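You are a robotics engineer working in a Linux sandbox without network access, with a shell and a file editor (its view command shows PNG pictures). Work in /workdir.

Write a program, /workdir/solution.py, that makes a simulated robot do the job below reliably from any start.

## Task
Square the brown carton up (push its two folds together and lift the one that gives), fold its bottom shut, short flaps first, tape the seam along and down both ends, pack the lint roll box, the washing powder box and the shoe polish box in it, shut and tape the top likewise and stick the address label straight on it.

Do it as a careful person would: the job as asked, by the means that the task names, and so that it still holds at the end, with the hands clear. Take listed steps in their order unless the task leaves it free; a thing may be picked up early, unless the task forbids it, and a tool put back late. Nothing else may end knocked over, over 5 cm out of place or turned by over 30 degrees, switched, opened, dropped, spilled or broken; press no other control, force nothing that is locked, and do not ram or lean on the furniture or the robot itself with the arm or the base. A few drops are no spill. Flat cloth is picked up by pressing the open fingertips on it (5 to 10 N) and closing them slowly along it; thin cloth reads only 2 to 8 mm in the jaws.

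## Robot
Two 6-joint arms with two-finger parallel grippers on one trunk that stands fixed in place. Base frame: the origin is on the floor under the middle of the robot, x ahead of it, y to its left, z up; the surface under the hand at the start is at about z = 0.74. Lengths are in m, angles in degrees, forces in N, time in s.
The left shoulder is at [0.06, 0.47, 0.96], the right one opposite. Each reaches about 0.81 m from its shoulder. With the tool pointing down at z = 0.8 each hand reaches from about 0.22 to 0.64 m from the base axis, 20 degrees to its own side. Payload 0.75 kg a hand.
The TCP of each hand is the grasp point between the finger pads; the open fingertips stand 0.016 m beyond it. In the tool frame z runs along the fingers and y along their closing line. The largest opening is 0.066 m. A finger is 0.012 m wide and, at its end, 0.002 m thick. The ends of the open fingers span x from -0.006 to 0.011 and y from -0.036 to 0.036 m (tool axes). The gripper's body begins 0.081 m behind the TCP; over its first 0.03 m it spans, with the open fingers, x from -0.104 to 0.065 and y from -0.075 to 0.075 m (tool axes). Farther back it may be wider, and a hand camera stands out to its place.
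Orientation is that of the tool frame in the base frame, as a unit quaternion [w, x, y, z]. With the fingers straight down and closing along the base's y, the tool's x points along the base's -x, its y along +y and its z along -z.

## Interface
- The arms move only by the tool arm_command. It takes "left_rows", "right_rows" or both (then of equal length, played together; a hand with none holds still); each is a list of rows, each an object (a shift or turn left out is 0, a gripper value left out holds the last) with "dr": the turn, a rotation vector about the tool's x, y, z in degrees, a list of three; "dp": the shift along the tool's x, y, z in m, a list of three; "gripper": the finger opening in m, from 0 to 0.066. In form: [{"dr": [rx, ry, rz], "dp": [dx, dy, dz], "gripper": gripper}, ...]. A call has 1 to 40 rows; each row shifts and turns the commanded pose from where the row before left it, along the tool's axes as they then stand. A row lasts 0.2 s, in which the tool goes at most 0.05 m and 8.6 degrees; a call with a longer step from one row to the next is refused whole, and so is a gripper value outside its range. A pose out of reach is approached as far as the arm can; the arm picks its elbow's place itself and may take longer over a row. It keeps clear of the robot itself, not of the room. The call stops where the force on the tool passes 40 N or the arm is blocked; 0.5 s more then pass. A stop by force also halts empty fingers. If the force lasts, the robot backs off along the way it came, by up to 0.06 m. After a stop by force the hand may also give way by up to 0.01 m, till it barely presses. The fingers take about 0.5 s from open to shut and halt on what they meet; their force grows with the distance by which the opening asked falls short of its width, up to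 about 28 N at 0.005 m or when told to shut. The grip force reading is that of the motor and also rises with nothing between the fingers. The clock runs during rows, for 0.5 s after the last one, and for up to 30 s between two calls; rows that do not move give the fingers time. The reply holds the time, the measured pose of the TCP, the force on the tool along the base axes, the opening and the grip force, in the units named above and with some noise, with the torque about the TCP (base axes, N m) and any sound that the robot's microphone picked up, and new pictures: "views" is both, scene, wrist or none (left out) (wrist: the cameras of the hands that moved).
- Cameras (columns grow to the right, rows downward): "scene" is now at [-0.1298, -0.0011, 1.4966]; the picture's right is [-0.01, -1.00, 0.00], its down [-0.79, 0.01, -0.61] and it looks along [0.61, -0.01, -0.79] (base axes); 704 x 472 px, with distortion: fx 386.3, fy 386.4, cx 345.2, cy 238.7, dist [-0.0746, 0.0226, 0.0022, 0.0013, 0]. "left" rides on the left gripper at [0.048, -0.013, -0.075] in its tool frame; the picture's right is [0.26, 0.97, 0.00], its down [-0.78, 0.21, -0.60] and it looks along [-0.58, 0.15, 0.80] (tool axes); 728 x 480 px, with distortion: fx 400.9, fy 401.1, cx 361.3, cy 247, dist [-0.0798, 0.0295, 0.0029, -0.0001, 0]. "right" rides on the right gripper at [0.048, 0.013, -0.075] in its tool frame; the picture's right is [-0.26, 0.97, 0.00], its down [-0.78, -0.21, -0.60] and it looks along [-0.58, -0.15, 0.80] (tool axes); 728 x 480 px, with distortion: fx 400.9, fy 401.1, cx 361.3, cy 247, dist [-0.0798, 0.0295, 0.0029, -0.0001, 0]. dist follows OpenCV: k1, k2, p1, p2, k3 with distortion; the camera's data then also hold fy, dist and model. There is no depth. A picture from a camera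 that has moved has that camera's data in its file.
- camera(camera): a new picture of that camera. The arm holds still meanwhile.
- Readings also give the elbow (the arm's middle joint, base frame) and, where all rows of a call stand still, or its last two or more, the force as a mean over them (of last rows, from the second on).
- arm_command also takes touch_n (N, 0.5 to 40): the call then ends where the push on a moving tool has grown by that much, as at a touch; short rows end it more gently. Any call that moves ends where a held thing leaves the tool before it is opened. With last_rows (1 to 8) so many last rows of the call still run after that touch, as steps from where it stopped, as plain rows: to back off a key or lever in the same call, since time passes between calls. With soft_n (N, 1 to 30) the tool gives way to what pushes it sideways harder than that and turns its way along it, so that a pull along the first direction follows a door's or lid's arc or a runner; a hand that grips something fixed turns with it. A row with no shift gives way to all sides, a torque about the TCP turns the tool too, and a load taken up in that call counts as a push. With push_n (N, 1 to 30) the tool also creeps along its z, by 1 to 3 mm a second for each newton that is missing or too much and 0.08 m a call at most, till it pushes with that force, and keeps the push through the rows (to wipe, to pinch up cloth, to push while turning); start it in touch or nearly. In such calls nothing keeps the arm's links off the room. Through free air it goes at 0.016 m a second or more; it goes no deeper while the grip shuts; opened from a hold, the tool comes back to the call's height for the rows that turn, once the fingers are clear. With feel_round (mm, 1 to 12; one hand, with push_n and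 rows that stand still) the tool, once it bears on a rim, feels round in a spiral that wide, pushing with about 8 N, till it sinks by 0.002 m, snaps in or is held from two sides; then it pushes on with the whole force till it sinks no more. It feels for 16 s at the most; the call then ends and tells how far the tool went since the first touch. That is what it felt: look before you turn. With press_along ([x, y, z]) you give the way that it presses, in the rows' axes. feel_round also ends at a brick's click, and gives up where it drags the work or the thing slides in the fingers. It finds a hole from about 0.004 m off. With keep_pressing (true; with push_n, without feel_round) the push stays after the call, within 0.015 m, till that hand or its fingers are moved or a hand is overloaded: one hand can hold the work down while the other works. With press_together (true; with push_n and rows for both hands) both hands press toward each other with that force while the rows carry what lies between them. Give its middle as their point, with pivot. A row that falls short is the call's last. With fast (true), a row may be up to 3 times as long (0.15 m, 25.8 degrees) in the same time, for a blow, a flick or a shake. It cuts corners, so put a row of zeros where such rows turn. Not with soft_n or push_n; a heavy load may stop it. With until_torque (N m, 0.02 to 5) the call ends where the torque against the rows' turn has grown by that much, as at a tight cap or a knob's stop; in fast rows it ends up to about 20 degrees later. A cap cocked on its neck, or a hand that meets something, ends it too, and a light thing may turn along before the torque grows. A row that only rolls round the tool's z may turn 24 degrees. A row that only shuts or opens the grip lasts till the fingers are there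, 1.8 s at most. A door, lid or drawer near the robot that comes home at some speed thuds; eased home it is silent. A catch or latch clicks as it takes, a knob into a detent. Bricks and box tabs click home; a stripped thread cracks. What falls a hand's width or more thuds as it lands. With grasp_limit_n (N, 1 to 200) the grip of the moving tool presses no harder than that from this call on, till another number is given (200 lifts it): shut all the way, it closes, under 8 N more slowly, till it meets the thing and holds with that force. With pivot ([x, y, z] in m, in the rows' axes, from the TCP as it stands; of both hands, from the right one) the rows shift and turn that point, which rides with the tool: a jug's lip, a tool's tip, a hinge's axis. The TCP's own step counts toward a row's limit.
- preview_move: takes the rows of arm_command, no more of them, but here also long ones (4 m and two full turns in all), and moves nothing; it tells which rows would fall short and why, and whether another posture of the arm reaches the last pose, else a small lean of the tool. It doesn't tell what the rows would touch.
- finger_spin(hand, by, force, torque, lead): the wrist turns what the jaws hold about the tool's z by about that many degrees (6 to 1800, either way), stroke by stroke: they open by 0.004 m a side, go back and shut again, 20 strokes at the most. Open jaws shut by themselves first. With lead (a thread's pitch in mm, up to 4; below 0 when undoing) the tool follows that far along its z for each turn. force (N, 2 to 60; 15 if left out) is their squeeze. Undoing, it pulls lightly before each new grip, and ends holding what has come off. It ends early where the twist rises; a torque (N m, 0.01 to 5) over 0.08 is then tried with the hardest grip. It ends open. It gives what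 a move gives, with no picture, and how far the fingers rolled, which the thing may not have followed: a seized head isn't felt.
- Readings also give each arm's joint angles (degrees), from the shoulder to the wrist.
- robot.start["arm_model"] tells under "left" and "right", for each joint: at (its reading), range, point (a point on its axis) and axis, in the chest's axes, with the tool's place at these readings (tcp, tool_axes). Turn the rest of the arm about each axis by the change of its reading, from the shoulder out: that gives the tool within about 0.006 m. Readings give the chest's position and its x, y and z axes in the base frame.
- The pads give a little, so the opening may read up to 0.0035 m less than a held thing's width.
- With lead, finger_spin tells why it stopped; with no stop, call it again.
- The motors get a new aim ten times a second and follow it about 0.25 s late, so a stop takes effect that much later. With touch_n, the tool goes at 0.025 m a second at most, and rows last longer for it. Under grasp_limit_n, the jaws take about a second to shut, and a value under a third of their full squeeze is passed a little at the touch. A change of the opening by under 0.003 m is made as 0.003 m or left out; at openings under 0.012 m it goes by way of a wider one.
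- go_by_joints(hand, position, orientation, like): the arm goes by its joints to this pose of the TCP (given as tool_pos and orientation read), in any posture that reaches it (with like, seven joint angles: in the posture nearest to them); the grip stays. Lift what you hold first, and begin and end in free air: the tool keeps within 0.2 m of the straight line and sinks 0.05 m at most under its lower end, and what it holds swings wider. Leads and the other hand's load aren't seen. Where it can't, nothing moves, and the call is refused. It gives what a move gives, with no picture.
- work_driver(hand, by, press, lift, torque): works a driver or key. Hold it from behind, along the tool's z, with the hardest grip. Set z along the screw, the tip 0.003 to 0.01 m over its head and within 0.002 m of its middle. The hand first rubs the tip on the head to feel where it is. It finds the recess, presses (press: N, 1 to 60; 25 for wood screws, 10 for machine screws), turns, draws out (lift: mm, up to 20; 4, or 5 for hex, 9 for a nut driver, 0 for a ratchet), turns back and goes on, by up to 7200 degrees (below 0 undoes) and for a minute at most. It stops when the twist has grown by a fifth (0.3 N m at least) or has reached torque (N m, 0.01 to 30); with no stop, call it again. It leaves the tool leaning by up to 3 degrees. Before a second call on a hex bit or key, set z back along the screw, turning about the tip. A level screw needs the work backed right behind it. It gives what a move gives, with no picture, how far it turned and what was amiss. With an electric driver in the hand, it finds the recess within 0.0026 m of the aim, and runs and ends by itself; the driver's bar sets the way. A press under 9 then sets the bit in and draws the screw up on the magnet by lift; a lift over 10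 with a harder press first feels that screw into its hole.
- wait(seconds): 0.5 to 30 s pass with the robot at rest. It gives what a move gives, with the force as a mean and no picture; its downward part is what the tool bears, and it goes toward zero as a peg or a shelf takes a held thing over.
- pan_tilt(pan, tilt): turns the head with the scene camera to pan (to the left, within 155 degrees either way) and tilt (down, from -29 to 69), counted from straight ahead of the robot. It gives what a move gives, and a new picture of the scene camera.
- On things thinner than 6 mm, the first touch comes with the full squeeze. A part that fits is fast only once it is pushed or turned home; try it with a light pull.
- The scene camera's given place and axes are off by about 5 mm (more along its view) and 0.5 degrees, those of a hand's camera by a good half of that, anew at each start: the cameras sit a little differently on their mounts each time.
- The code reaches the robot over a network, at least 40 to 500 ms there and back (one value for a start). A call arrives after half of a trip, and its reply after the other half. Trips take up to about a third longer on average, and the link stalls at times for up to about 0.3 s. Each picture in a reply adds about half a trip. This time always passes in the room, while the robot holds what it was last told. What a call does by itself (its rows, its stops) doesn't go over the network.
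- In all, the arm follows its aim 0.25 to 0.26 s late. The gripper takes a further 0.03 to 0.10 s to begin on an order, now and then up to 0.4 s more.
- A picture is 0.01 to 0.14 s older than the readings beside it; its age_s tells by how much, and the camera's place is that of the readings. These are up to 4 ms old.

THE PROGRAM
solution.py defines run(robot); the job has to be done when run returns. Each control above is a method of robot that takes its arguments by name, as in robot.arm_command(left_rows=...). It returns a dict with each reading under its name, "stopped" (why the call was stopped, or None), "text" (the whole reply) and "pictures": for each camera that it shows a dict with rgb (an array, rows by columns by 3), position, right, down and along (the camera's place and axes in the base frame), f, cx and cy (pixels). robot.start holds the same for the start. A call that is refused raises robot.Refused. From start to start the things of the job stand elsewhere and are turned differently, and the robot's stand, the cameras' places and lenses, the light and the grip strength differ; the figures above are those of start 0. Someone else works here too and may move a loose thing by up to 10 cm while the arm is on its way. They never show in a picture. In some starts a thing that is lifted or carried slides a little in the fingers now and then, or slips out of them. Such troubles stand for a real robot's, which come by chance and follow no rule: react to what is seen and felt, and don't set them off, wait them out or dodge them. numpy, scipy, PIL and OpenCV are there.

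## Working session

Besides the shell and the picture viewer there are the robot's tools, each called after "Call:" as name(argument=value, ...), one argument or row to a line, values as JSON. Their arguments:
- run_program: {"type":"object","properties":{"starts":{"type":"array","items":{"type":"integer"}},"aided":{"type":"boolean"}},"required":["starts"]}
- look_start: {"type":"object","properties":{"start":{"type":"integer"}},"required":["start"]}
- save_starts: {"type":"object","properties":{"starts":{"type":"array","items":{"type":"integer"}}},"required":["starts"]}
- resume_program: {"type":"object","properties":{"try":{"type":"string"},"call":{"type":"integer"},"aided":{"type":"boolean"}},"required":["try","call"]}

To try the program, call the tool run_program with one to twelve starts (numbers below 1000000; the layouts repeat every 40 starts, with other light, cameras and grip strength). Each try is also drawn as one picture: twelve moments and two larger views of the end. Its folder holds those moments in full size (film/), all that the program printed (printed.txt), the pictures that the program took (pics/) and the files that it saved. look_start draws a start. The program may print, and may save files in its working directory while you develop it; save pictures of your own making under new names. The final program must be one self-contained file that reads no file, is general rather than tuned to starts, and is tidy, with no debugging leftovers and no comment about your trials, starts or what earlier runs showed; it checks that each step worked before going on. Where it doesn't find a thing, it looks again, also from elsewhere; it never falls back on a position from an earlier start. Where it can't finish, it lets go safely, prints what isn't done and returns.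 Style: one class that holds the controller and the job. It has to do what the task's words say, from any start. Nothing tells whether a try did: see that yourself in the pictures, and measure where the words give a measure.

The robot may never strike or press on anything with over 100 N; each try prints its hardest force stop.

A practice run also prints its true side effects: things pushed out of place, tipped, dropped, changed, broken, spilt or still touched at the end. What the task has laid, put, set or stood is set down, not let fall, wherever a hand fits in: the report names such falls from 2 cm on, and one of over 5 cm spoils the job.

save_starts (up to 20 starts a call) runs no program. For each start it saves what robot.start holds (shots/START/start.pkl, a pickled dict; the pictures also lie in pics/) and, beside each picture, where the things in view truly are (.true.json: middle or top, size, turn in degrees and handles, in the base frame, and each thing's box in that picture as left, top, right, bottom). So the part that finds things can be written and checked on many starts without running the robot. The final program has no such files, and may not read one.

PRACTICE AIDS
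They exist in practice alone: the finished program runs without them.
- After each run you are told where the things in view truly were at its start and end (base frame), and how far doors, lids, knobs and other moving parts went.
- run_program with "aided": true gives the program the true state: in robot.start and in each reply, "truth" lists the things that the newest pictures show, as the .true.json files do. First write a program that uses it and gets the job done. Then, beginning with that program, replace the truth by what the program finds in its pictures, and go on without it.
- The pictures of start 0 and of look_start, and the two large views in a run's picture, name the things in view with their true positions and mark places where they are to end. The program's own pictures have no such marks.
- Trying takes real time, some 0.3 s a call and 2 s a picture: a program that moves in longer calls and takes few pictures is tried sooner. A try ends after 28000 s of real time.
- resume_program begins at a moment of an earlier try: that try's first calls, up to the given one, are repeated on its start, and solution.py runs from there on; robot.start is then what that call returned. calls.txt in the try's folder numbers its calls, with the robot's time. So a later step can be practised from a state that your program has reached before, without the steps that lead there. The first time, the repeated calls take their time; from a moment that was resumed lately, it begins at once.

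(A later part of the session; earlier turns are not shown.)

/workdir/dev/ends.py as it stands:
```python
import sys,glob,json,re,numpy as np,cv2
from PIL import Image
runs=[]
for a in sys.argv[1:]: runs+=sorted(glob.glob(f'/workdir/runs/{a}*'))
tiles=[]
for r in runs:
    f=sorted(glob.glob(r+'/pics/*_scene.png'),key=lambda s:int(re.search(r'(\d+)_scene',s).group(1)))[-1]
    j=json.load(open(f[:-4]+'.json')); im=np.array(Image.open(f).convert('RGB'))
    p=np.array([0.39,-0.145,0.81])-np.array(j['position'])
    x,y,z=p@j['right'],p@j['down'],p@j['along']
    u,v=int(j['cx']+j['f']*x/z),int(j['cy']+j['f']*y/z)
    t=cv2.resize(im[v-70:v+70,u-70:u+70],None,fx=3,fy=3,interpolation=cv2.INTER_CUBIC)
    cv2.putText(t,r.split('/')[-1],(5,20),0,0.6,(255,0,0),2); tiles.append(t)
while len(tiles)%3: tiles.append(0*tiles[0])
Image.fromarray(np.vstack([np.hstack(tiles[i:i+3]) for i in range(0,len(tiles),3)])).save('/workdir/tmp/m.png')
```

Call:
run_program(
  starts=[289,290,292,294,296,297,298,301,302,303,305,307],
)

```text
start 289: the program ran to its end; ended at 1938 s after 873 calls; force stops 0; side effects: none; picture: runs/204_start289/film.png
truly, at the start (base frame, m): brown carton middle [0.32, 0.053, 0.742], turned -113.0 degrees; lint roll box middle [0.545, 0.12, 0.763], turned 88.0 degrees; brown carton inside top [0.279, 0.071, 0.818], turned -113.0 degrees; washing powder box middle [0.552, 0.036, 0.76], turned 70.0 degrees; shoe polish box middle [0.512, -0.14, 0.758], turned -145.0 degrees; address label middle [0.483, 0.277, 0.815], turned -64.0 degrees; brown carton back top flap middle [0.344, -0.119, 0.751], turned to 0.0 degrees (shut 90.0, open 0.0); brown carton back wall middle [0.262, -0.085, 0.751], turned to 178.0 degrees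 (shut 90.0, open 0.0); brown carton front top flap middle [0.402, 0.019, 0.742], turned to 0.0 degrees (shut 90.0, open 0.0); brown carton left top flap middle [0.412, 0.053, 0.748], turned to 0.0 degrees (shut 90.0, open 0.0); brown carton left wall middle [0.333, 0.086, 0.748], turned to 2.0 degrees (shut 90.0, open 0.0); brown carton back bottom flap middle [0.18, -0.051, 0.751], turned to 0.0 degrees (shut 90.0, open 0.0); label feeder middle [0.507, 0.289, 0.777], turned -64.0 degrees; brown carton left bottom flap middle [0.255, 0.119, 0.748], turned to 0.0 degrees (shut 90.0, open 0.0); brown carton front bottom flap middle [0.238, 0.088, 0.742], turned to 0.0 degrees (shut 90.0, open 0.0); twin castor middle [0.455, 0.532, 0.784], turned -90.0 degrees
truly, at the end (base frame, m): address label middle [0.395, -0.104, 0.845], turned -132.0 degrees; twin castor middle [0.455, 0.532, 0.784], turned -90.0 degrees; twin castor middle [0.455, 0.609, 0.784], turned -90.0 degrees; twin castor middle [0.535, 0.532, 0.784], turned -90.0 degrees; twin castor middle [0.535, 0.608, 0.784], turned -90.0 degrees; red tape gun middle [0.405, -0.364, 0.769], turned 6.0 degrees; castor block middle [0.495, 0.58, 0.753], turned -90.0 degrees; label feeder middle [0.507, 0.289, 0.777], turned -64.0 degrees
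truly, parts that move: brown carton back top flap turns from 90 (shut) to 0 (open) degrees: 0 at the start, -1.7 to 90.3 on the way, 90.2 at the end; brown carton back wall turns from 90 (shut) to 0 (open) degrees: 178 at the start, 45 to 178 on the way, 89.2 at the end; brown carton front top flap turns from 90 (shut) to 0 (open) degrees: 0 at the start, -76.5 to 90.3 on the way, 90.3 at the end; brown carton left top flap turns from 90 (shut) to 0 (open) degrees: 0 at the start, -14 to 99.6 on the way, 90 at the end; brown carton left wall turns from 90 (shut) to 0 (open) degrees: 2 at the start, 2 to 135 on the way, 90.8 at the end; brown carton back bottom flap turns from 90 (shut) to 0 (open) degrees: 0 at the start, -10.4 to 90.3 on the way, 90.1 at the end; brown carton left bottom flap turns from 90 (shut) to 0 (open) degrees: 0 at the start, -14.2 to 99.1 on the way, 89.7 at the end; brown carton front bottom flap turns from 90 (shut) to 0 (open) degrees: 0 at the start, -1.6 to 90.8 on the way, 90.1 at the end

start 290: the program ran to its end; ended at 1877 s after 916 calls; force stops 0; side effects: none; picture: runs/204_start290/film.png
truly, at the start (base frame, m): brown carton middle [0.326, -0.072, 0.742], turned -104.0 degrees; lint roll box middle [0.51, 0.05, 0.763], turned -106.0 degrees; brown carton inside top [0.283, -0.062, 0.818], turned -104.0 degrees; washing powder box middle [0.553, -0.218, 0.76], turned 90.0 degrees; shoe polish box middle [0.576, -0.126, 0.758], turned 1.0 degrees; address label middle [0.465, 0.208, 0.815], turned -94.0 degrees; label feeder middle [0.491, 0.206, 0.777], turned -94.0 degrees; red tape gun middle [0.42, -0.368, 0.769], turned 5.0 degrees; brown carton back top flap middle [0.378, -0.239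, 0.751], turned to 0.0 degrees (shut 90.0, open 0.0); brown carton back wall middle [0.291, -0.218, 0.751], turned to 178.0 degrees (shut 90.0, open 0.0); brown carton front top flap middle [0.413, -0.093, 0.742], turned to 0.0 degrees (shut 90.0, open 0.0); brown carton left wall middle [0.334, -0.038, 0.748], turned to 2.0 degrees (shut 90.0, open 0.0); brown carton left top flap middle [0.417, -0.058, 0.748], turned to 0.0 degrees (shut 90.0, open 0.0); brown carton left bottom flap middle [0.252, -0.018, 0.748], turned to 0.0 degrees (shut 90.0, open 0.0); brown carton back bottom flap middle [0.205, -0.197, 0.751], turned to 0.0 degrees (shut 90.0, open 0.0); twin castor middle [0.455, 0.432, 0.784], turned -90.0 degrees
truly, at the end (base frame, m): brown carton middle [0.444, -0.067, 0.792], turned -43.0 degrees; address label middle [0.405, -0.106, 0.845], turned -133.0 degrees; twin castor middle [0.455, 0.509, 0.784], turned -90.0 degrees; twin castor middle [0.455, 0.432, 0.784], turned -90.0 degrees; twin castor middle [0.535, 0.508, 0.784], turned -90.0 degrees; red tape gun middle [0.413, -0.37, 0.769], turned 3.0 degrees; twin castor middle [0.535, 0.432, 0.784], turned -90.0 degrees; castor block middle [0.495, 0.48, 0.753], turned -90.0 degrees; brown carton back top flap middle [0.367, -0.153, 0.843], turned to 90.2 degrees (shut 90.0, open 0.0)
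truly, parts that move: brown carton back top flap turns from 90 (shut) to 0 (open) degrees: 0 at the start, -1.6 to 90.6 on the way, 90.2 at the end; brown carton back wall turns from 90 (shut) to 0 (open) degrees: 178 at the start, 45 to 178 on the way, 91 at the end; brown carton front top flap turns from 90 (shut) to 0 (open) degrees: 0 at the start, -86.3 to 90.3 on the way, 90.3 at the end; brown carton left wall turns from 90 (shut) to 0 (open) degrees: 2 at the start, 2 to 135 on the way, 89 at the end; brown carton left top flap turns from 90 (shut) to 0 (open) degrees: 0 at the start, -12.4 to 94.3 on the way, 89.9 at the end; brown carton left bottom flap turns from 90 (shut) to 0 (open) degrees: 0 at the start, -11.9 to 93 on the way, 89.8 at the end; brown carton back bottom flap turns from 90 (shut) to 0 (open) degrees: 0 at the start, -8.7 to 90.3 on the way, 90.2 at the end; brown carton front bottom flap turns from 90 (shut) to 0 (open) degrees: 0 at the start, -1.5 to 90.5 on the way, 90 at the end

start 292: the program ran to its end; ended at 1767 s after 881 calls; force stops 0; side effects: none; picture: runs/204_start292/film.png
truly, at the start (base frame, m): lint roll box middle [0.571, 0.127, 0.763], turned -180.0 degrees; brown carton inside top [0.319, 0.12, 0.818], turned -86.0 degrees; washing powder box middle [0.596, -0.016, 0.76], turned -50.0 degrees; shoe polish box middle [0.501, -0.204, 0.758], turned -110.0 degrees; address label middle [0.523, 0.283, 0.815], turned -98.0 degrees; brown carton left wall middle [0.361, 0.158, 0.748], turned to 2.0 degrees (shut 90.0, open 0.0); brown carton back bottom flap middle [0.285, -0.033, 0.751], turned to 0.0 degrees (shut 90.0, open 0.0); brown carton left top flap middle [0.446,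 0.163, 0.748], turned to 0.0 degrees (shut 90.0, open 0.0); brown carton left bottom flap middle [0.276, 0.152, 0.748], turned to 0.0 degrees (shut 90.0, open 0.0); brown carton back wall middle [0.373, -0.027, 0.751], turned to 178.0 degrees (shut 90.0, open 0.0); brown carton front top flap middle [0.452, 0.129, 0.742], turned to 0.0 degrees (shut 90.0, open 0.0); brown carton front bottom flap middle [0.275, 0.117, 0.742], turned to 0.0 degrees (shut 90.0, open 0.0); label feeder middle [0.548, 0.28, 0.777], turned -98.0 degrees; brown carton back top flap middle [0.462, -0.021, 0.751], turned to 0.0 degrees (shut 90.0, open 0.0); twin castor middle [0.505, 0.532, 0.784], turned -90.0 degrees
truly, at the end (base frame, m): brown carton middle [0.439, -0.045, 0.792], turned -41.0 degrees; address label middle [0.403, -0.087, 0.846], turned -131.0 degrees; twin castor middle [0.505, 0.532, 0.784], turned -90.0 degrees; twin castor middle [0.505, 0.608, 0.784], turned -90.0 degrees; twin castor middle [0.585, 0.532, 0.784], turned -90.0 degrees; twin castor middle [0.585, 0.608, 0.784], turned -90.0 degrees; red tape gun middle [0.478, -0.345, 0.769], turned -7.0 degrees; castor block middle [0.545, 0.58, 0.753], turned -90.0 degrees
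truly, parts that move: brown carton left wall turns from 90 (shut) to 0 (open) degrees: 2 at the start, 2 to 135 on the way, 90 at the end; brown carton back bottom flap turns from 90 (shut) to 0 (open) degrees: 0 at the start, -23.9 to 90.3 on the way, 90.2 at the end; brown carton left top flap turns from 90 (shut) to 0 (open) degrees: 0 at the start, -14.7 to 96 on the way, 89.7 at the end; brown carton left bottom flap turns from 90 (shut) to 0 (open) degrees: 0 at the start, -13.5 to 101.8 on the way, 89.8 at the end; brown carton back wall turns from 90 (shut) to 0 (open) degrees: 178 at the start, 45 to 178 on the way, 90 at the end; brown carton front top flap turns from 90 (shut) to 0 (open) degrees: 0 at the start, -86.1 to 90.3 on the way, 89.4 at the end; brown carton front bottom flap turns from 90 (shut) to 0 (open) degrees: 0 at the start, -1.5 to 90.8 on the way, 90 at the end; brown carton back top flap turns from 90 (shut) to 0 (open) degrees: 0 at the start, -1.8 to 90.7 on the way, 89.4 at the end

start 294: the program ran to its end; ended at 2107 s after 1003 calls; force stops 0; side effects: none; picture: runs/204_start294/film.png
truly, at the start (base frame, m): brown carton middle [0.355, -0.045, 0.742], turned -90.0 degrees; lint roll box middle [0.613, 0.039, 0.763], turned -170.0 degrees; brown carton inside top [0.31, -0.045, 0.818], turned -90.0 degrees; washing powder box middle [0.528, -0.092, 0.76], turned 0.0 degrees; shoe polish box middle [0.525, -0.308, 0.758], turned -160.0 degrees; address label middle [0.5, 0.17, 0.815], turned -90.0 degrees; brown carton back wall middle [0.355, -0.195, 0.751], turned to 178.0 degrees (shut 90.0, open 0.0); brown carton back top flap middle [0.444, -0.195, 0.751], turned to 0.0 degrees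 (shut 90.0, open 0.0); brown carton back bottom flap middle [0.266, -0.195, 0.751], turned to 0.0 degrees (shut 90.0, open 0.0); brown carton left bottom flap middle [0.27, -0.01, 0.748], turned to 0.0 degrees (shut 90.0, open 0.0); brown carton front top flap middle [0.444, -0.045, 0.742], turned to 0.0 degrees (shut 90.0, open 0.0); brown carton left wall middle [0.355, -0.01, 0.748], turned to 2.0 degrees (shut 90.0, open 0.0); brown carton front bottom flap middle [0.266, -0.045, 0.742], turned to 0.0 degrees (shut 90.0, open 0.0); brown carton left top flap middle [0.44, -0.01, 0.748], turned to 0.0 degrees (shut 90.0, open 0.0); red tape gun middle [0.394, -0.453, 0.769], turned 5.0 degrees; label feeder middle [0.526, 0.17, 0.777], turned -90.0 degrees
truly, at the end (base frame, m): brown carton middle [0.449, -0.09, 0.792], turned -44.0 degrees; address label middle [0.409, -0.126, 0.845], turned -134.0 degrees; red tape gun middle [0.381, -0.448, 0.769], turned 7.0 degrees; twin castor middle [0.505, 0.508, 0.784], turned -90.0 degrees; twin castor middle [0.505, 0.432, 0.784], turned -90.0 degrees; twin castor middle [0.585, 0.508, 0.784], turned -90.0 degrees; twin castor middle [0.585, 0.432, 0.784], turned -90.0 degrees; castor block middle [0.545, 0.48, 0.753], turned -90.0 degrees; brown carton back top flap middle [0.371, -0.175, 0.843], turned to 90.2 degrees (shut 90.0, open 0.0); brown carton back wall middle [0.344, -0.202, 0.792], turned to 91.2 degrees (shut 90.0, open 0.0)
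truly, parts that move: brown carton back wall turns from 90 (shut) to 0 (open) degrees: 178 at the start, 45.3 to 178 on the way, 91.2 at the end; brown carton back top flap turns from 90 (shut) to 0 (open) degrees: 0 at the start, -1.6 to 90.3 on the way, 90.2 at the end; brown carton back bottom flap turns from 90 (shut) to 0 (open) degrees: 0 at the start, -23.1 to 90.3 on the way, 89.9 at the end; brown carton left bottom flap turns from 90 (shut) to 0 (open) degrees: 0 at the start, -13.4 to 91.5 on the way, 89.8 at the end; brown carton front top flap turns from 90 (shut) to 0 (open) degrees: 0 at the start, -81.1 to 90.3 on the way, 90.2 at the end; brown carton left wall turns from 90 (shut) to 0 (open) degrees: 2 at the start, 2 to 134.7 on the way, 88.8 at the end; brown carton front bottom flap turns from 90 (shut) to 0 (open) degrees: 0 at the start, -1.5 to 90.4 on the way, 90.1 at the end; brown carton left top flap turns from 90 (shut) to 0 (open) degrees: 0 at the start, -14.7 to 90 on the way, 89.9 at the end

start 296: the program did not end by itself; ended at 148 s after 86 calls; force stops 0; side effects: none; picture: runs/204_start296/film.png
truly, at the start (base frame, m): brown carton middle [0.422, -0.163, 0.742], turned -119.0 degrees; lint roll box middle [0.396, 0.068, 0.763], turned 12.0 degrees; brown carton inside top [0.383, -0.141, 0.818], turned -119.0 degrees; washing powder box middle [0.61, -0.082, 0.76], turned -16.0 degrees; shoe polish box middle [0.65, -0.186, 0.758], turned 116.0 degrees; address label middle [0.593, 0.14, 0.815], turned -94.0 degrees; brown carton back top flap middle [0.427, -0.337, 0.751], turned to 0.0 degrees (shut 90.0, open 0.0); brown carton back wall middle [0.349, -0.294, 0.751], turned to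 178.0 degrees (shut 90.0, open 0.0); brown carton front top flap middle [0.5, -0.206, 0.742], turned to 0.0 degrees (shut 90.0, open 0.0); brown carton left top flap middle [0.514, -0.173, 0.748], turned to 0.0 degrees (shut 90.0, open 0.0); brown carton left wall middle [0.439, -0.132, 0.748], turned to 2.0 degrees (shut 90.0, open 0.0); brown carton left bottom flap middle [0.365, -0.091, 0.748], turned to 0.0 degrees (shut 90.0, open 0.0); brown carton back bottom flap middle [0.272, -0.25, 0.751], turned to 0.0 degrees (shut 90.0, open 0.0); brown carton front bottom flap middle [0.345, -0.119, 0.742], turned to 0.0 degrees (shut 90.0, open 0.0); red tape gun middle [0.458, -0.445, 0.769], turned 5.0 degrees; label feeder middle [0.619, 0.138, 0.777], turned -94.0 degrees
truly, at the end (base frame, m): lint roll box middle [0.396, 0.068, 0.763], turned 12.0 degrees; brown carton inside top [0.383, -0.141, 0.818], turned -119.0 degrees; washing powder box middle [0.61, -0.082, 0.76], turned -16.0 degrees; shoe polish box middle [0.65, -0.186, 0.758], turned 116.0 degrees; address label middle [0.593, 0.14, 0.815], turned -94.0 degrees; red tape gun middle [0.458, -0.445, 0.769], turned 5.0 degrees; twin castor middle [0.555, 0.509, 0.784], turned -90.0 degrees; twin castor middle [0.555, 0.433, 0.784], turned -90.0 degrees; brown carton back top flap middle [0.427, -0.337, 0.751], turned to 0.0 degrees (shut 90.0, open 0.0); brown carton back wall middle [0.349, -0.294, 0.751], turned to 178.0 degrees (shut 90.0, open 0.0); twin castor middle [0.635, 0.509, 0.784], turned -90.0 degrees; castor block middle [0.595, 0.48, 0.753], turned -90.0 degrees; twin castor middle [0.635, 0.433, 0.784], turned -90.0 degrees; brown carton back bottom flap middle [0.272, -0.25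, 0.751], turned to 0.0 degrees (shut 90.0, open 0.0)
truly, parts that move: brown carton back top flap turns from 90 (shut) to 0 (open) degrees: 0 at the start, 0 to 0 on the way, 0 at the end; brown carton back wall turns from 90 (shut) to 0 (open) degrees: 178 at the start, 178 to 178 on the way, 178 at the end; brown carton front top flap turns from 90 (shut) to 0 (open) degrees: 0 at the start, 0 to 0 on the way, 0 at the end; brown carton left top flap turns from 90 (shut) to 0 (open) degrees: 0 at the start, 0 to 0 on the way, 0 at the end; brown carton left wall turns from 90 (shut) to 0 (open) degrees: 2 at the start, 2 to 2 on the way, 2 at the end; brown carton left bottom flap turns from 90 (shut) to 0 (open) degrees: 0 at the start, 0 to 0 on the way, 0 at the end; brown carton back bottom flap turns from 90 (shut) to 0 (open) degrees: 0 at the start, 0 to 0 on the way, 0 at the end; brown carton front bottom flap turns from 90 (shut) to 0 (open) degrees: 0 at the start, 0 to 0 on the way, 0 at the end

start 297: the program ran to its end; ended at 2045 s after 1021 calls; force stops 0; side effects: none; picture: runs/204_start297/film.png
truly, at the start (base frame, m): lint roll box middle [0.461, 0.088, 0.763], turned -150.0 degrees; brown carton inside top [0.232, -0.129, 0.818], turned -66.0 degrees; washing powder box middle [0.512, -0.175, 0.76], turned 176.0 degrees; shoe polish box middle [0.571, -0.063, 0.758], turned -2.0 degrees; address label middle [0.423, 0.256, 0.815], turned -93.0 degrees; label feeder middle [0.449, 0.255, 0.777], turned -93.0 degrees; brown carton back wall middle [0.334, -0.247, 0.751], turned to 178.0 degrees (shut 90.0, open 0.0); brown carton back top flap middle [0.415, -0.21, 0.751], turned to 0.0 degrees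 (shut 90.0, open 0.0); brown carton back bottom flap middle [0.253, -0.284, 0.751], turned to 0.0 degrees (shut 90.0, open 0.0); brown carton front top flap middle [0.353, -0.074, 0.742], turned to 0.0 degrees (shut 90.0, open 0.0); brown carton left top flap middle [0.335, -0.043, 0.748], turned to 0.0 degrees (shut 90.0, open 0.0); red tape gun middle [0.397, -0.414, 0.769], turned 10.0 degrees; brown carton left wall middle [0.258, -0.078, 0.748], turned to 2.0 degrees (shut 90.0, open 0.0); brown carton left bottom flap middle [0.18, -0.113, 0.748], turned to 0.0 degrees (shut 90.0, open 0.0); twin castor middle [0.455, 0.482, 0.784], turned -90.0 degrees; leaflet middle [0.731, -0.02, 0.873], turned -95.0 degrees
truly, at the end (base frame, m): brown carton middle [0.452, -0.088, 0.792], turned -46.0 degrees; address label middle [0.419, -0.125, 0.845], turned -135.0 degrees; twin castor middle [0.455, 0.482, 0.784], turned -90.0 degrees; twin castor middle [0.455, 0.559, 0.784], turned -90.0 degrees; red tape gun middle [0.38, -0.407, 0.769], turned 12.0 degrees; twin castor middle [0.535, 0.482, 0.784], turned -90.0 degrees; twin castor middle [0.535, 0.558, 0.784], turned -90.0 degrees; castor block middle [0.495, 0.53, 0.753], turned -90.0 degrees; label feeder middle [0.448, 0.255, 0.777], turned -93.0 degrees; brown carton back top flap middle [0.372, -0.171, 0.843], turned to 90.2 degrees (shut 90.0, open 0.0); brown carton back wall middle [0.344, -0.197, 0.792], turned to 91.6 degrees (shut 90.0, open 0.0)
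truly, parts that move: brown carton back wall turns from 90 (shut) to 0 (open) degrees: 178 at the start, 45 to 178 on the way, 91.6 at the end; brown carton back top flap turns from 90 (shut) to 0 (open) degrees: 0 at the start, -0.9 to 90.3 on the way, 90.2 at the end; brown carton back bottom flap turns from 90 (shut) to 0 (open) degrees: 0 at the start, -17.2 to 90.3 on the way, 90.1 at the end; brown carton front top flap turns from 90 (shut) to 0 (open) degrees: 0 at the start, -85.3 to 90.3 on the way, 90.3 at the end; brown carton left top flap turns from 90 (shut) to 0 (open) degrees: 0 at the start, -12.4 to 94.9 on the way, 89.9 at the end; brown carton left wall turns from 90 (shut) to 0 (open) degrees: 2 at the start, 2 to 135 on the way, 88.4 at the end; brown carton left bottom flap turns from 90 (shut) to 0 (open) degrees: 0 at the start, -11.6 to 99.6 on the way, 89.7 at the end; brown carton front bottom flap turns from 90 (shut) to 0 (open) degrees: 0 at the start, -0.8 to 90.7 on the way, 90 at the end

start 298: the program ran to its end; ended at 1663 s after 841 calls; force stops 0; side effects: none; picture: runs/204_start298/film.png
truly, at the start (base frame, m): brown carton middle [0.304, 0.003, 0.742], turned -87.0 degrees; lint roll box middle [0.568, 0.041, 0.763], turned 115.0 degrees; brown carton inside top [0.259, 0.001, 0.818], turned -87.0 degrees; washing powder box middle [0.579, -0.101, 0.76], turned -80.0 degrees; shoe polish box middle [0.575, -0.28, 0.758], turned -164.0 degrees; address label middle [0.441, 0.205, 0.815], turned -56.0 degrees; label feeder middle [0.463, 0.219, 0.777], turned -56.0 degrees; brown carton left wall middle [0.302, 0.038, 0.748], turned to 2.0 degrees (shut 90.0, open 0.0); brown carton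 left top flap middle [0.387, 0.042, 0.748], turned to 0.0 degrees (shut 90.0, open 0.0); brown carton left bottom flap middle [0.217, 0.034, 0.748], turned to 0.0 degrees (shut 90.0, open 0.0); brown carton front top flap middle [0.393, 0.007, 0.742], turned to 0.0 degrees (shut 90.0, open 0.0); brown carton front bottom flap middle [0.215, -0.001, 0.742], turned to 0.0 degrees (shut 90.0, open 0.0); brown carton back wall middle [0.311, -0.147, 0.751], turned to 178.0 degrees (shut 90.0, open 0.0); brown carton back top flap middle [0.4, -0.142, 0.751], turned to 0.0 degrees (shut 90.0, open 0.0); brown carton back bottom flap middle [0.222, -0.151, 0.751], turned to 0.0 degrees (shut 90.0, open 0.0); twin castor middle [0.505, 0.482, 0.784], turned -90.0 degrees
truly, at the end (base frame, m): address label middle [0.41, -0.126, 0.845], turned -135.0 degrees; twin castor middle [0.505, 0.558, 0.784], turned -90.0 degrees; twin castor middle [0.505, 0.482, 0.784], turned -90.0 degrees; red tape gun middle [0.422, -0.428, 0.769], turned -1.0 degrees; twin castor middle [0.585, 0.558, 0.784], turned -90.0 degrees; twin castor middle [0.585, 0.482, 0.784], turned -90.0 degrees; castor block middle [0.545, 0.53, 0.753], turned -90.0 degrees; brown carton back top flap middle [0.366, -0.17, 0.843], turned to 90.2 degrees (shut 90.0, open 0.0); brown carton back wall middle [0.339, -0.197, 0.792], turned to 90.5 degrees (shut 90.0, open 0.0); label feeder middle [0.463, 0.219, 0.777], turned -56.0 degrees
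truly, parts that move: brown carton left wall turns from 90 (shut) to 0 (open) degrees: 2 at the start, 2 to 135 on the way, 89.5 at the end; brown carton left top flap turns from 90 (shut) to 0 (open) degrees: 0 at the start, -14.6 to 93.7 on the way, 89.9 at the end; brown carton left bottom flap turns from 90 (shut) to 0 (open) degrees: 0 at the start, -14.2 to 96.5 on the way, 89.7 at the end; brown carton front top flap turns from 90 (shut) to 0 (open) degrees: 0 at the start, -81.6 to 90.3 on the way, 90.3 at the end; brown carton front bottom flap turns from 90 (shut) to 0 (open) degrees: 0 at the start, -1.8 to 90.7 on the way, 90 at the end; brown carton back wall turns from 90 (shut) to 0 (open) degrees: 178 at the start, 45 to 178 on the way, 90.5 at the end; brown carton back top flap turns from 90 (shut) to 0 (open) degrees: 0 at the start, -1.6 to 90.3 on the way, 90.2 at the end; brown carton back bottom flap turns from 90 (shut) to 0 (open) degrees: 0 at the start, -20.3 to 90.3 on the way, 90 at the end

start 301: the program ran to its end; ended at 1925 s after 951 calls; force stops 0; side effects: none; picture: runs/204_start301/film.png
truly, at the start (base frame, m): lint roll box middle [0.543, -0.02, 0.763], turned 98.0 degrees; brown carton inside top [0.26, -0.045, 0.818], turned -90.0 degrees; washing powder box middle [0.513, -0.128, 0.76], turned 29.0 degrees; shoe polish box middle [0.465, -0.239, 0.758], turned 178.0 degrees; address label middle [0.45, 0.17, 0.815], turned -90.0 degrees; label feeder middle [0.476, 0.17, 0.777], turned -90.0 degrees; brown carton left top flap middle [0.39, -0.01, 0.748], turned to 0.0 degrees (shut 90.0, open 0.0); brown carton left wall middle [0.305, -0.01, 0.748], turned to 2.0 degrees (shut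 90.0, open 0.0); brown carton front top flap middle [0.394, -0.045, 0.742], turned to 0.0 degrees (shut 90.0, open 0.0); brown carton left bottom flap middle [0.22, -0.01, 0.748], turned to 0.0 degrees (shut 90.0, open 0.0); brown carton back wall middle [0.305, -0.195, 0.751], turned to 178.0 degrees (shut 90.0, open 0.0); brown carton back top flap middle [0.394, -0.195, 0.751], turned to 0.0 degrees (shut 90.0, open 0.0); brown carton back bottom flap middle [0.216, -0.195, 0.751], turned to 0.0 degrees (shut 90.0, open 0.0); brown carton front bottom flap middle [0.216, -0.045, 0.742], turned to 0.0 degrees (shut 90.0, open 0.0); twin castor middle [0.455, 0.432, 0.784], turned -90.0 degrees; twin castor middle [0.535, 0.432, 0.784], turned -90.0 degrees
truly, at the end (base frame, m): brown carton middle [0.449, -0.088, 0.792], turned -44.0 degrees; address label middle [0.412, -0.129, 0.845], turned -134.0 degrees; twin castor middle [0.455, 0.509, 0.784], turned -90.0 degrees; red tape gun middle [0.341, -0.452, 0.769], turned 6.0 degrees; twin castor middle [0.455, 0.432, 0.784], turned -90.0 degrees; twin castor middle [0.535, 0.508, 0.784], turned -90.0 degrees; twin castor middle [0.535, 0.432, 0.784], turned -90.0 degrees; castor block middle [0.495, 0.48, 0.753], turned -90.0 degrees; brown carton back top flap middle [0.37, -0.173, 0.843], turned to 90.2 degrees (shut 90.0, open 0.0); brown carton back wall middle [0.344, -0.2, 0.792], turned to 91.1 degrees (shut 90.0, open 0.0)
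truly, parts that move: brown carton left top flap turns from 90 (shut) to 0 (open) degrees: 0 at the start, -14.2 to 98.3 on the way, 90 at the end; brown carton left wall turns from 90 (shut) to 0 (open) degrees: 2 at the start, 2 to 135 on the way, 88.9 at the end; brown carton front top flap turns from 90 (shut) to 0 (open) degrees: 0 at the start, -88 to 90.3 on the way, 90.3 at the end; brown carton left bottom flap turns from 90 (shut) to 0 (open) degrees: 0 at the start, -13.7 to 102.5 on the way, 89.7 at the end; brown carton back wall turns from 90 (shut) to 0 (open) degrees: 178 at the start, 45 to 178 on the way, 91.1 at the end; brown carton back top flap turns from 90 (shut) to 0 (open) degrees: 0 at the start, -1.6 to 90.7 on the way, 90.2 at the end; brown carton back bottom flap turns from 90 (shut) to 0 (open) degrees: 0 at the start, -8.6 to 90.3 on the way, 90 at the end; brown carton front bottom flap turns from 90 (shut) to 0 (open) degrees: 0 at the start, -0.1 to 90.9 on the way, 90 at the end

start 302: the program ran to its end; ended at 1734 s after 890 calls; force stops 0; side effects: none; picture: runs/204_start302/film.png
truly, at the start (base frame, m): brown carton middle [0.357, -0.048, 0.742], turned -81.0 degrees; lint roll box middle [0.545, -0.019, 0.763], turned -171.0 degrees; brown carton inside top [0.313, -0.055, 0.818], turned -81.0 degrees; washing powder box middle [0.604, -0.139, 0.76], turned -171.0 degrees; shoe polish box middle [0.589, -0.269, 0.758], turned -98.0 degrees; address label middle [0.454, 0.181, 0.815], turned -116.0 degrees; red tape gun middle [0.417, -0.403, 0.769], turned -1.0 degrees; brown carton right top flap middle [0.469, -0.218, 0.744], turned to -0.0 degrees (shut 90.0, open 0.0); brown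 carton back top flap middle [0.468, -0.182, 0.751], turned to 0.0 degrees (shut 90.0, open 0.0); brown carton back wall middle [0.38, -0.196, 0.751], turned to 178.0 degrees (shut 90.0, open 0.0); brown carton back bottom flap middle [0.292, -0.21, 0.751], turned to 0.0 degrees (shut 90.0, open 0.0); brown carton left bottom flap middle [0.267, -0.026, 0.748], turned to 0.0 degrees (shut 90.0, open 0.0); brown carton left wall middle [0.351, -0.013, 0.748], turned to 2.0 degrees (shut 90.0, open 0.0); brown carton front bottom flap middle [0.269, -0.062, 0.742], turned to 0.0 degrees (shut 90.0, open 0.0); label feeder middle [0.477, 0.169, 0.777], turned -116.0 degrees; brown carton left top flap middle [0.435, 0.0, 0.748], turned to 0.0 degrees (shut 90.0, open 0.0)
truly, at the end (base frame, m): brown carton middle [0.44, -0.087, 0.792], turned -45.0 degrees; address label middle [0.402, -0.124, 0.845], turned -135.0 degrees; red tape gun middle [0.404, -0.404, 0.769], turned -3.0 degrees; twin castor middle [0.555, 0.508, 0.784], turned -90.0 degrees; twin castor middle [0.555, 0.432, 0.784], turned -90.0 degrees; twin castor middle [0.635, 0.508, 0.784], turned -90.0 degrees; castor block middle [0.595, 0.48, 0.753], turned -90.0 degrees; twin castor middle [0.635, 0.432, 0.784], turned -90.0 degrees; brown carton back top flap middle [0.36, -0.17, 0.843], turned to 90.2 degrees (shut 90.0, open 0.0); brown carton back wall middle [0.333, -0.197, 0.792], turned to 91.0 degrees (shut 90.0, open 0.0)
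truly, parts that move: brown carton right top flap turns from 90 (shut) to 0 (open) degrees: -0 at the start, -0 to 172 on the way, 97.6 at the end; brown carton back top flap turns from 90 (shut) to 0 (open) degrees: 0 at the start, -2.1 to 90.7 on the way, 90.2 at the end; brown carton back wall turns from 90 (shut) to 0 (open) degrees: 178 at the start, 45 to 178 on the way, 91 at the end; brown carton back bottom flap turns from 90 (shut) to 0 (open) degrees: 0 at the start, -8.4 to 90.3 on the way, 90 at the end; brown carton left bottom flap turns from 90 (shut) to 0 (open) degrees: 0 at the start, -13.8 to 99 on the way, 89.7 at the end; brown carton left wall turns from 90 (shut) to 0 (open) degrees: 2 at the start, 2 to 135 on the way, 89 at the end; brown carton front bottom flap turns from 90 (shut) to 0 (open) degrees: 0 at the start, -0.7 to 90.8 on the way, 90.1 at the end; brown carton left top flap turns from 90 (shut) to 0 (open) degrees: 0 at the start, -14.9 to 99.5 on the way, 90 at the end

start 303: the program ran to its end; ended at 1886 s after 1016 calls; force stops 0; side effects: none; picture: runs/204_start303/film.png
truly, at the start (base frame, m): brown carton middle [0.374, 0.104, 0.742], turned -103.0 degrees; lint roll box middle [0.547, 0.179, 0.765], turned 13.0 degrees; brown carton inside top [0.33, 0.114, 0.818], turned -103.0 degrees; washing powder box middle [0.578, 0.074, 0.76], turned 89.0 degrees; shoe polish box middle [0.544, -0.055, 0.758], turned 130.0 degrees; address label middle [0.476, 0.323, 0.815], turned -66.0 degrees; brown carton back wall middle [0.34, -0.042, 0.751], turned to 178.0 degrees (shut 90.0, open 0.0); brown carton back top flap middle [0.426, -0.062, 0.751], turned to 0.0 degrees (shut 90.0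, open 0.0); brown carton back bottom flap middle [0.253, -0.022, 0.751], turned to 0.0 degrees (shut 90.0, open 0.0); brown carton left wall middle [0.382, 0.138, 0.748], turned to 2.0 degrees (shut 90.0, open 0.0); brown carton front top flap middle [0.46, 0.084, 0.742], turned to -0.0 degrees (shut 90.0, open 0.0); brown carton front bottom flap middle [0.287, 0.124, 0.742], turned to 0.0 degrees (shut 90.0, open 0.0); brown carton left top flap middle [0.464, 0.119, 0.748], turned to 0.0 degrees (shut 90.0, open 0.0); brown carton left bottom flap middle [0.299, 0.157, 0.748], turned to 0.0 degrees (shut 90.0, open 0.0); label feeder middle [0.5, 0.334, 0.777], turned -66.0 degrees; red tape gun middle [0.419, -0.287, 0.769], turned 7.0 degrees
truly, at the end (base frame, m): brown carton middle [0.438, -0.014, 0.792], turned -42.0 degrees; address label middle [0.4, -0.053, 0.845], turned -133.0 degrees; twin castor middle [0.505, 0.583, 0.784], turned -90.0 degrees; twin castor middle [0.505, 0.659, 0.784], turned -90.0 degrees; red tape gun middle [0.407, -0.323, 0.769], turned 6.0 degrees; twin castor middle [0.585, 0.583, 0.784], turned -90.0 degrees; label feeder middle [0.5, 0.334, 0.777], turned -66.0 degrees; twin castor middle [0.585, 0.659, 0.784], turned -90.0 degrees; castor block middle [0.545, 0.63, 0.753], turned -90.0 degrees
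truly, parts that move: brown carton back wall turns from 90 (shut) to 0 (open) degrees: 178 at the start, 45 to 178 on the way, 91.9 at the end; brown carton back top flap turns from 90 (shut) to 0 (open) degrees: 0 at the start, -1.4 to 90.3 on the way, 90.2 at the end; brown carton back bottom flap turns from 90 (shut) to 0 (open) degrees: 0 at the start, -23.5 to 90.3 on the way, 90.2 at the end; brown carton left wall turns from 90 (shut) to 0 (open) degrees: 2 at the start, 2 to 135 on the way, 88.1 at the end; brown carton front top flap turns from 90 (shut) to 0 (open) degrees: -0 at the start, -80.9 to 90.3 on the way, 90.3 at the end; brown carton front bottom flap turns from 90 (shut) to 0 (open) degrees: 0 at the start, -1.4 to 90.5 on the way, 90.1 at the end; brown carton left top flap turns from 90 (shut) to 0 (open) degrees: 0 at the start, -14.7 to 93.7 on the way, 89.9 at the end; brown carton left bottom flap turns from 90 (shut) to 0 (open) degrees: 0 at the start, -13.9 to 97 on the way, 89.7 at the end

start 305: the program ran to its end; ended at 2024 s after 962 calls; force stops 0; side effects: none; picture: runs/204_start305/film.png
truly, at the start (base frame, m): brown carton middle [0.405, 0.005, 0.742], turned -90.0 degrees; lint roll box middle [0.422, 0.196, 0.763], turned 50.0 degrees; brown carton inside top [0.36, 0.005, 0.818], turned -90.0 degrees; washing powder box middle [0.625, -0.196, 0.76], turned 165.0 degrees; shoe polish box middle [0.599, 0.044, 0.758], turned 151.0 degrees; address label middle [0.55, 0.22, 0.815], turned -90.0 degrees; brown carton back bottom flap middle [0.316, -0.145, 0.751], turned to 0.0 degrees (shut 90.0, open 0.0); brown carton back wall middle [0.405, -0.145, 0.751], turned to 178.0 degrees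 (shut 90.0, open 0.0); label feeder middle [0.576, 0.22, 0.777], turned -90.0 degrees; brown carton front bottom flap middle [0.316, 0.005, 0.742], turned to 0.0 degrees (shut 90.0, open 0.0); brown carton left wall middle [0.405, 0.04, 0.748], turned to 2.0 degrees (shut 90.0, open 0.0); brown carton left bottom flap middle [0.32, 0.04, 0.748], turned to 0.0 degrees (shut 90.0, open 0.0); brown carton back top flap middle [0.494, -0.145, 0.751], turned to 0.0 degrees (shut 90.0, open 0.0); brown carton left top flap middle [0.49, 0.04, 0.748], turned to 0.0 degrees (shut 90.0, open 0.0); brown carton front top flap middle [0.494, 0.005, 0.742], turned to 0.0 degrees (shut 90.0, open 0.0); twin castor middle [0.555, 0.482, 0.784], turned -90.0 degrees
truly, at the end (base frame, m): brown carton middle [0.455, -0.085, 0.792], turned -45.0 degrees; address label middle [0.424, -0.123, 0.845], turned -134.0 degrees; red tape gun middle [0.436, -0.407, 0.769], turned 3.0 degrees; twin castor middle [0.555, 0.482, 0.784], turned -90.0 degrees; twin castor middle [0.555, 0.558, 0.784], turned -90.0 degrees; twin castor middle [0.635, 0.482, 0.784], turned -90.0 degrees; twin castor middle [0.635, 0.558, 0.784], turned -90.0 degrees; castor block middle [0.595, 0.53, 0.753], turned -90.0 degrees; brown carton back top flap middle [0.377, -0.171, 0.843], turned to 90.2 degrees (shut 90.0, open 0.0); brown carton back wall middle [0.35, -0.197, 0.792], turned to 92.1 degrees (shut 90.0, open 0.0)
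truly, parts that move: brown carton back bottom flap turns from 90 (shut) to 0 (open) degrees: 0 at the start, -21.7 to 90.3 on the way, 89.9 at the end; brown carton back wall turns from 90 (shut) to 0 (open) degrees: 178 at the start, 45 to 178 on the way, 92.1 at the end; brown carton front bottom flap turns from 90 (shut) to 0 (open) degrees: 0 at the start, -0.4 to 90.5 on the way, 90.1 at the end; brown carton left wall turns from 90 (shut) to 0 (open) degrees: 2 at the start, 2 to 135 on the way, 87.9 at the end; brown carton left bottom flap turns from 90 (shut) to 0 (open) degrees: 0 at the start, -13.9 to 97.4 on the way, 89.7 at the end; brown carton back top flap turns from 90 (shut) to 0 (open) degrees: 0 at the start, -0.9 to 90.6 on the way, 90.2 at the end; brown carton left top flap turns from 90 (shut) to 0 (open) degrees: 0 at the start, -14.1 to 96.6 on the way, 90 at the end; brown carton front top flap turns from 90 (shut) to 0 (open) degrees: 0 at the start, -80 to 90.3 on the way, 90.3 at the end

start 307: the program ran to its end; ended at 1713 s after 856 calls; force stops 0; side effects: none; picture: runs/204_start307/film.png
truly, at the start (base frame, m): brown carton middle [0.357, -0.113, 0.742], turned -68.0 degrees; lint roll box middle [0.619, -0.052, 0.763], turned 12.0 degrees; brown carton inside top [0.315, -0.13, 0.818], turned -68.0 degrees; washing powder box middle [0.635, -0.202, 0.76], turned -115.0 degrees; shoe polish box middle [0.632, -0.381, 0.758], turned 149.0 degrees; address label middle [0.5, 0.159, 0.815], turned -65.0 degrees; brown carton back wall middle [0.413, -0.252, 0.751], turned to 178.0 degrees (shut 90.0, open 0.0); brown carton back bottom flap middle [0.331, -0.285, 0.751], turned to 0.0 degrees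 (shut 90.0, open 0.0); brown carton back top flap middle [0.495, -0.218, 0.751], turned to 0.0 degrees (shut 90.0, open 0.0); red tape gun middle [0.41, -0.471, 0.769], turned 7.0 degrees; brown carton front bottom flap middle [0.274, -0.146, 0.742], turned to 0.0 degrees (shut 90.0, open 0.0); brown carton left wall middle [0.343, -0.08, 0.748], turned to 2.0 degrees (shut 90.0, open 0.0); brown carton front top flap middle [0.439, -0.079, 0.742], turned to 0.0 degrees (shut 90.0, open 0.0); brown carton left bottom flap middle [0.265, -0.112, 0.748], turned to 0.0 degrees (shut 90.0, open 0.0); brown carton left top flap middle [0.422, -0.048, 0.748], turned to 0.0 degrees (shut 90.0, open 0.0); label feeder middle [0.523, 0.17, 0.777], turned -65.0 degrees
truly, at the end (base frame, m): address label middle [0.41, -0.121, 0.845], turned -133.0 degrees; red tape gun middle [0.409, -0.472, 0.769], turned 9.0 degrees; twin castor middle [0.555, 0.458, 0.784], turned -90.0 degrees; twin castor middle [0.555, 0.382, 0.784], turned -90.0 degrees; twin castor middle [0.635, 0.458, 0.784], turned -90.0 degrees; brown carton back top flap middle [0.365, -0.164, 0.843], turned to 90.2 degrees (shut 90.0, open 0.0); castor block middle [0.595, 0.43, 0.753], turned -90.0 degrees; brown carton back wall middle [0.338, -0.191, 0.792], turned to 90.8 degrees (shut 90.0, open 0.0); twin castor middle [0.635, 0.382, 0.784], turned -90.0 degrees
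truly, parts that move: brown carton back wall turns from 90 (shut) to 0 (open) degrees: 178 at the start, 45 to 178 on the way, 90.8 at the end; brown carton back bottom flap turns from 90 (shut) to 0 (open) degrees: 0 at the start, -22 to 90.3 on the way, 90 at the end; brown carton back top flap turns from 90 (shut) to 0 (open) degrees: 0 at the start, -1.6 to 90.7 on the way, 90.2 at the end; brown carton front bottom flap turns from 90 (shut) to 0 (open) degrees: 0 at the start, -1 to 90.9 on the way, 90 at the end; brown carton left wall turns from 90 (shut) to 0 (open) degrees: 2 at the start, 2 to 135 on the way, 89.2 at the end; brown carton front top flap turns from 90 (shut) to 0 (open) degrees: 0 at the start, -85.9 to 90.3 on the way, 90.3 at the end; brown carton left bottom flap turns from 90 (shut) to 0 (open) degrees: 0 at the start, -13.4 to 104.9 on the way, 89.7 at the end; brown carton left top flap turns from 90 (shut) to 0 (open) degrees: 0 at the start, -14.3 to 104.4 on the way, 90 at the end
```

```bash
cd /workdir; for d in runs/204*; do echo $d: $(cat $d/printed.txt | tail -5); done; ls -la --time-style=full-iso runs/204_start296 runs/204_start296/pics | tail -30; tail -8 runs/204_start296/calls.txt | cut -c1-200; python dev/ends.py 204_
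```

```text
runs/204_start289:
runs/204_start290:
runs/204_start292:
runs/204_start294:
runs/204_start296:
runs/204_start297:
runs/204_start298:
runs/204_start301:
runs/204_start302:
runs/204_start303:
runs/204_start305:
runs/204_start307:
-rw-r--r-- 1 agent agent    281 1970-01-01 00:00:00.000000000 +0000 019_left.json
-rw-r--r-- 1 agent agent 482504 1970-01-01 00:00:00.000000000 +0000 019_left.png
-rw-r--r-- 1 agent agent    277 1970-01-01 00:00:00.000000000 +0000 028_left.json
-rw-r--r-- 1 agent agent 474699 1970-01-01 00:00:00.000000000 +0000 028_left.png
-rw-r--r-- 1 agent agent    278 1970-01-01 00:00:00.000000000 +0000 036_left.json
-rw-r--r-- 1 agent agent 473962 1970-01-01 00:00:00.000000000 +0000 036_left.png
-rw-r--r-- 1 agent agent    280 1970-01-01 00:00:00.000000000 +0000 040_left.json
-rw-r--r-- 1 agent agent 465666 1970-01-01 00:00:00.000000000 +0000 040_left.png
-rw-r--r-- 1 agent agent    279 1970-01-01 00:00:00.000000000 +0000 047_left.json
-rw-r--r-- 1 agent agent 477984 1970-01-01 00:00:00.000000000 +0000 047_left.png
-rw-r--r-- 1 agent agent    278 1970-01-01 00:00:00.000000000 +0000 054_left.json
-rw-r--r-- 1 agent agent 448018 1970-01-01 00:00:00.000000000 +0000 054_left.png
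-rw-r--r-- 1 agent agent    276 1970-01-01 00:00:00.000000000 +0000 060_right.json
-rw-r--r-- 1 agent agent 551918 1970-01-01 00:00:00.000000000 +0000 060_right.png
-rw-r--r-- 1 agent agent    282 1970-01-01 00:00:00.000000000 +0000 064_right.json
-rw-r--r-- 1 agent agent 536665 1970-01-01 00:00:00.000000000 +0000 064_right.png
-rw-r--r-- 1 agent agent    281 1970-01-01 00:00:00.000000000 +0000 068_right.json
-rw-r--r-- 1 agent agent 556530 1970-01-01 00:00:00.000000000 +0000 068_right.png
-rw-r--r-- 1 agent agent    279 1970-01-01 00:00:00.000000000 +0000 076_right.json
-rw-r--r-- 1 agent agent 572307 1970-01-01 00:00:00.000000000 +0000 076_right.png
-rw-r--r-- 1 agent agent    280 1970-01-01 00:00:00.000000000 +0000 085_right.json
-rw-r--r-- 1 agent agent 539873 1970-01-01 00:00:00.000000000 +0000 085_right.png
-rw-r--r-- 1 agent agent    282 1970-01-01 00:00:00.000000000 +0000 089_right.json
-rw-r--r-- 1 agent agent 540698 1970-01-01 00:00:00.000000000 +0000 089_right.png
-rw-r--r-- 1 agent agent    276 1970-01-01 00:00:00.000000000 +0000 096_right.json
-rw-r--r-- 1 agent agent 552953 1970-01-01 00:00:00.000000000 +0000 096_right.png
-rw-r--r-- 1 agent agent    277 1970-01-01 00:00:00.000000000 +0000 102_right.json
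-rw-r--r-- 1 agent agent 532582 1970-01-01 00:00:00.000000000 +0000 102_right.png
-rw-r--r-- 1 agent agent    265 1970-01-01 00:00:00.000000000 +0000 105_scene.json
-rw-r--r-- 1 agent agent 412668 1970-01-01 00:00:00.000000000 +0000 105_scene.png
79 130.4 s go_by_joints
80 132.5 s go_by_joints
81 134.6 s go_by_joints
82 135.5 s go_by_joints
83 135.7 s camera
84 138.4 s arm_command
85 139.3 s go_by_joints
86 148.2 s camera
```

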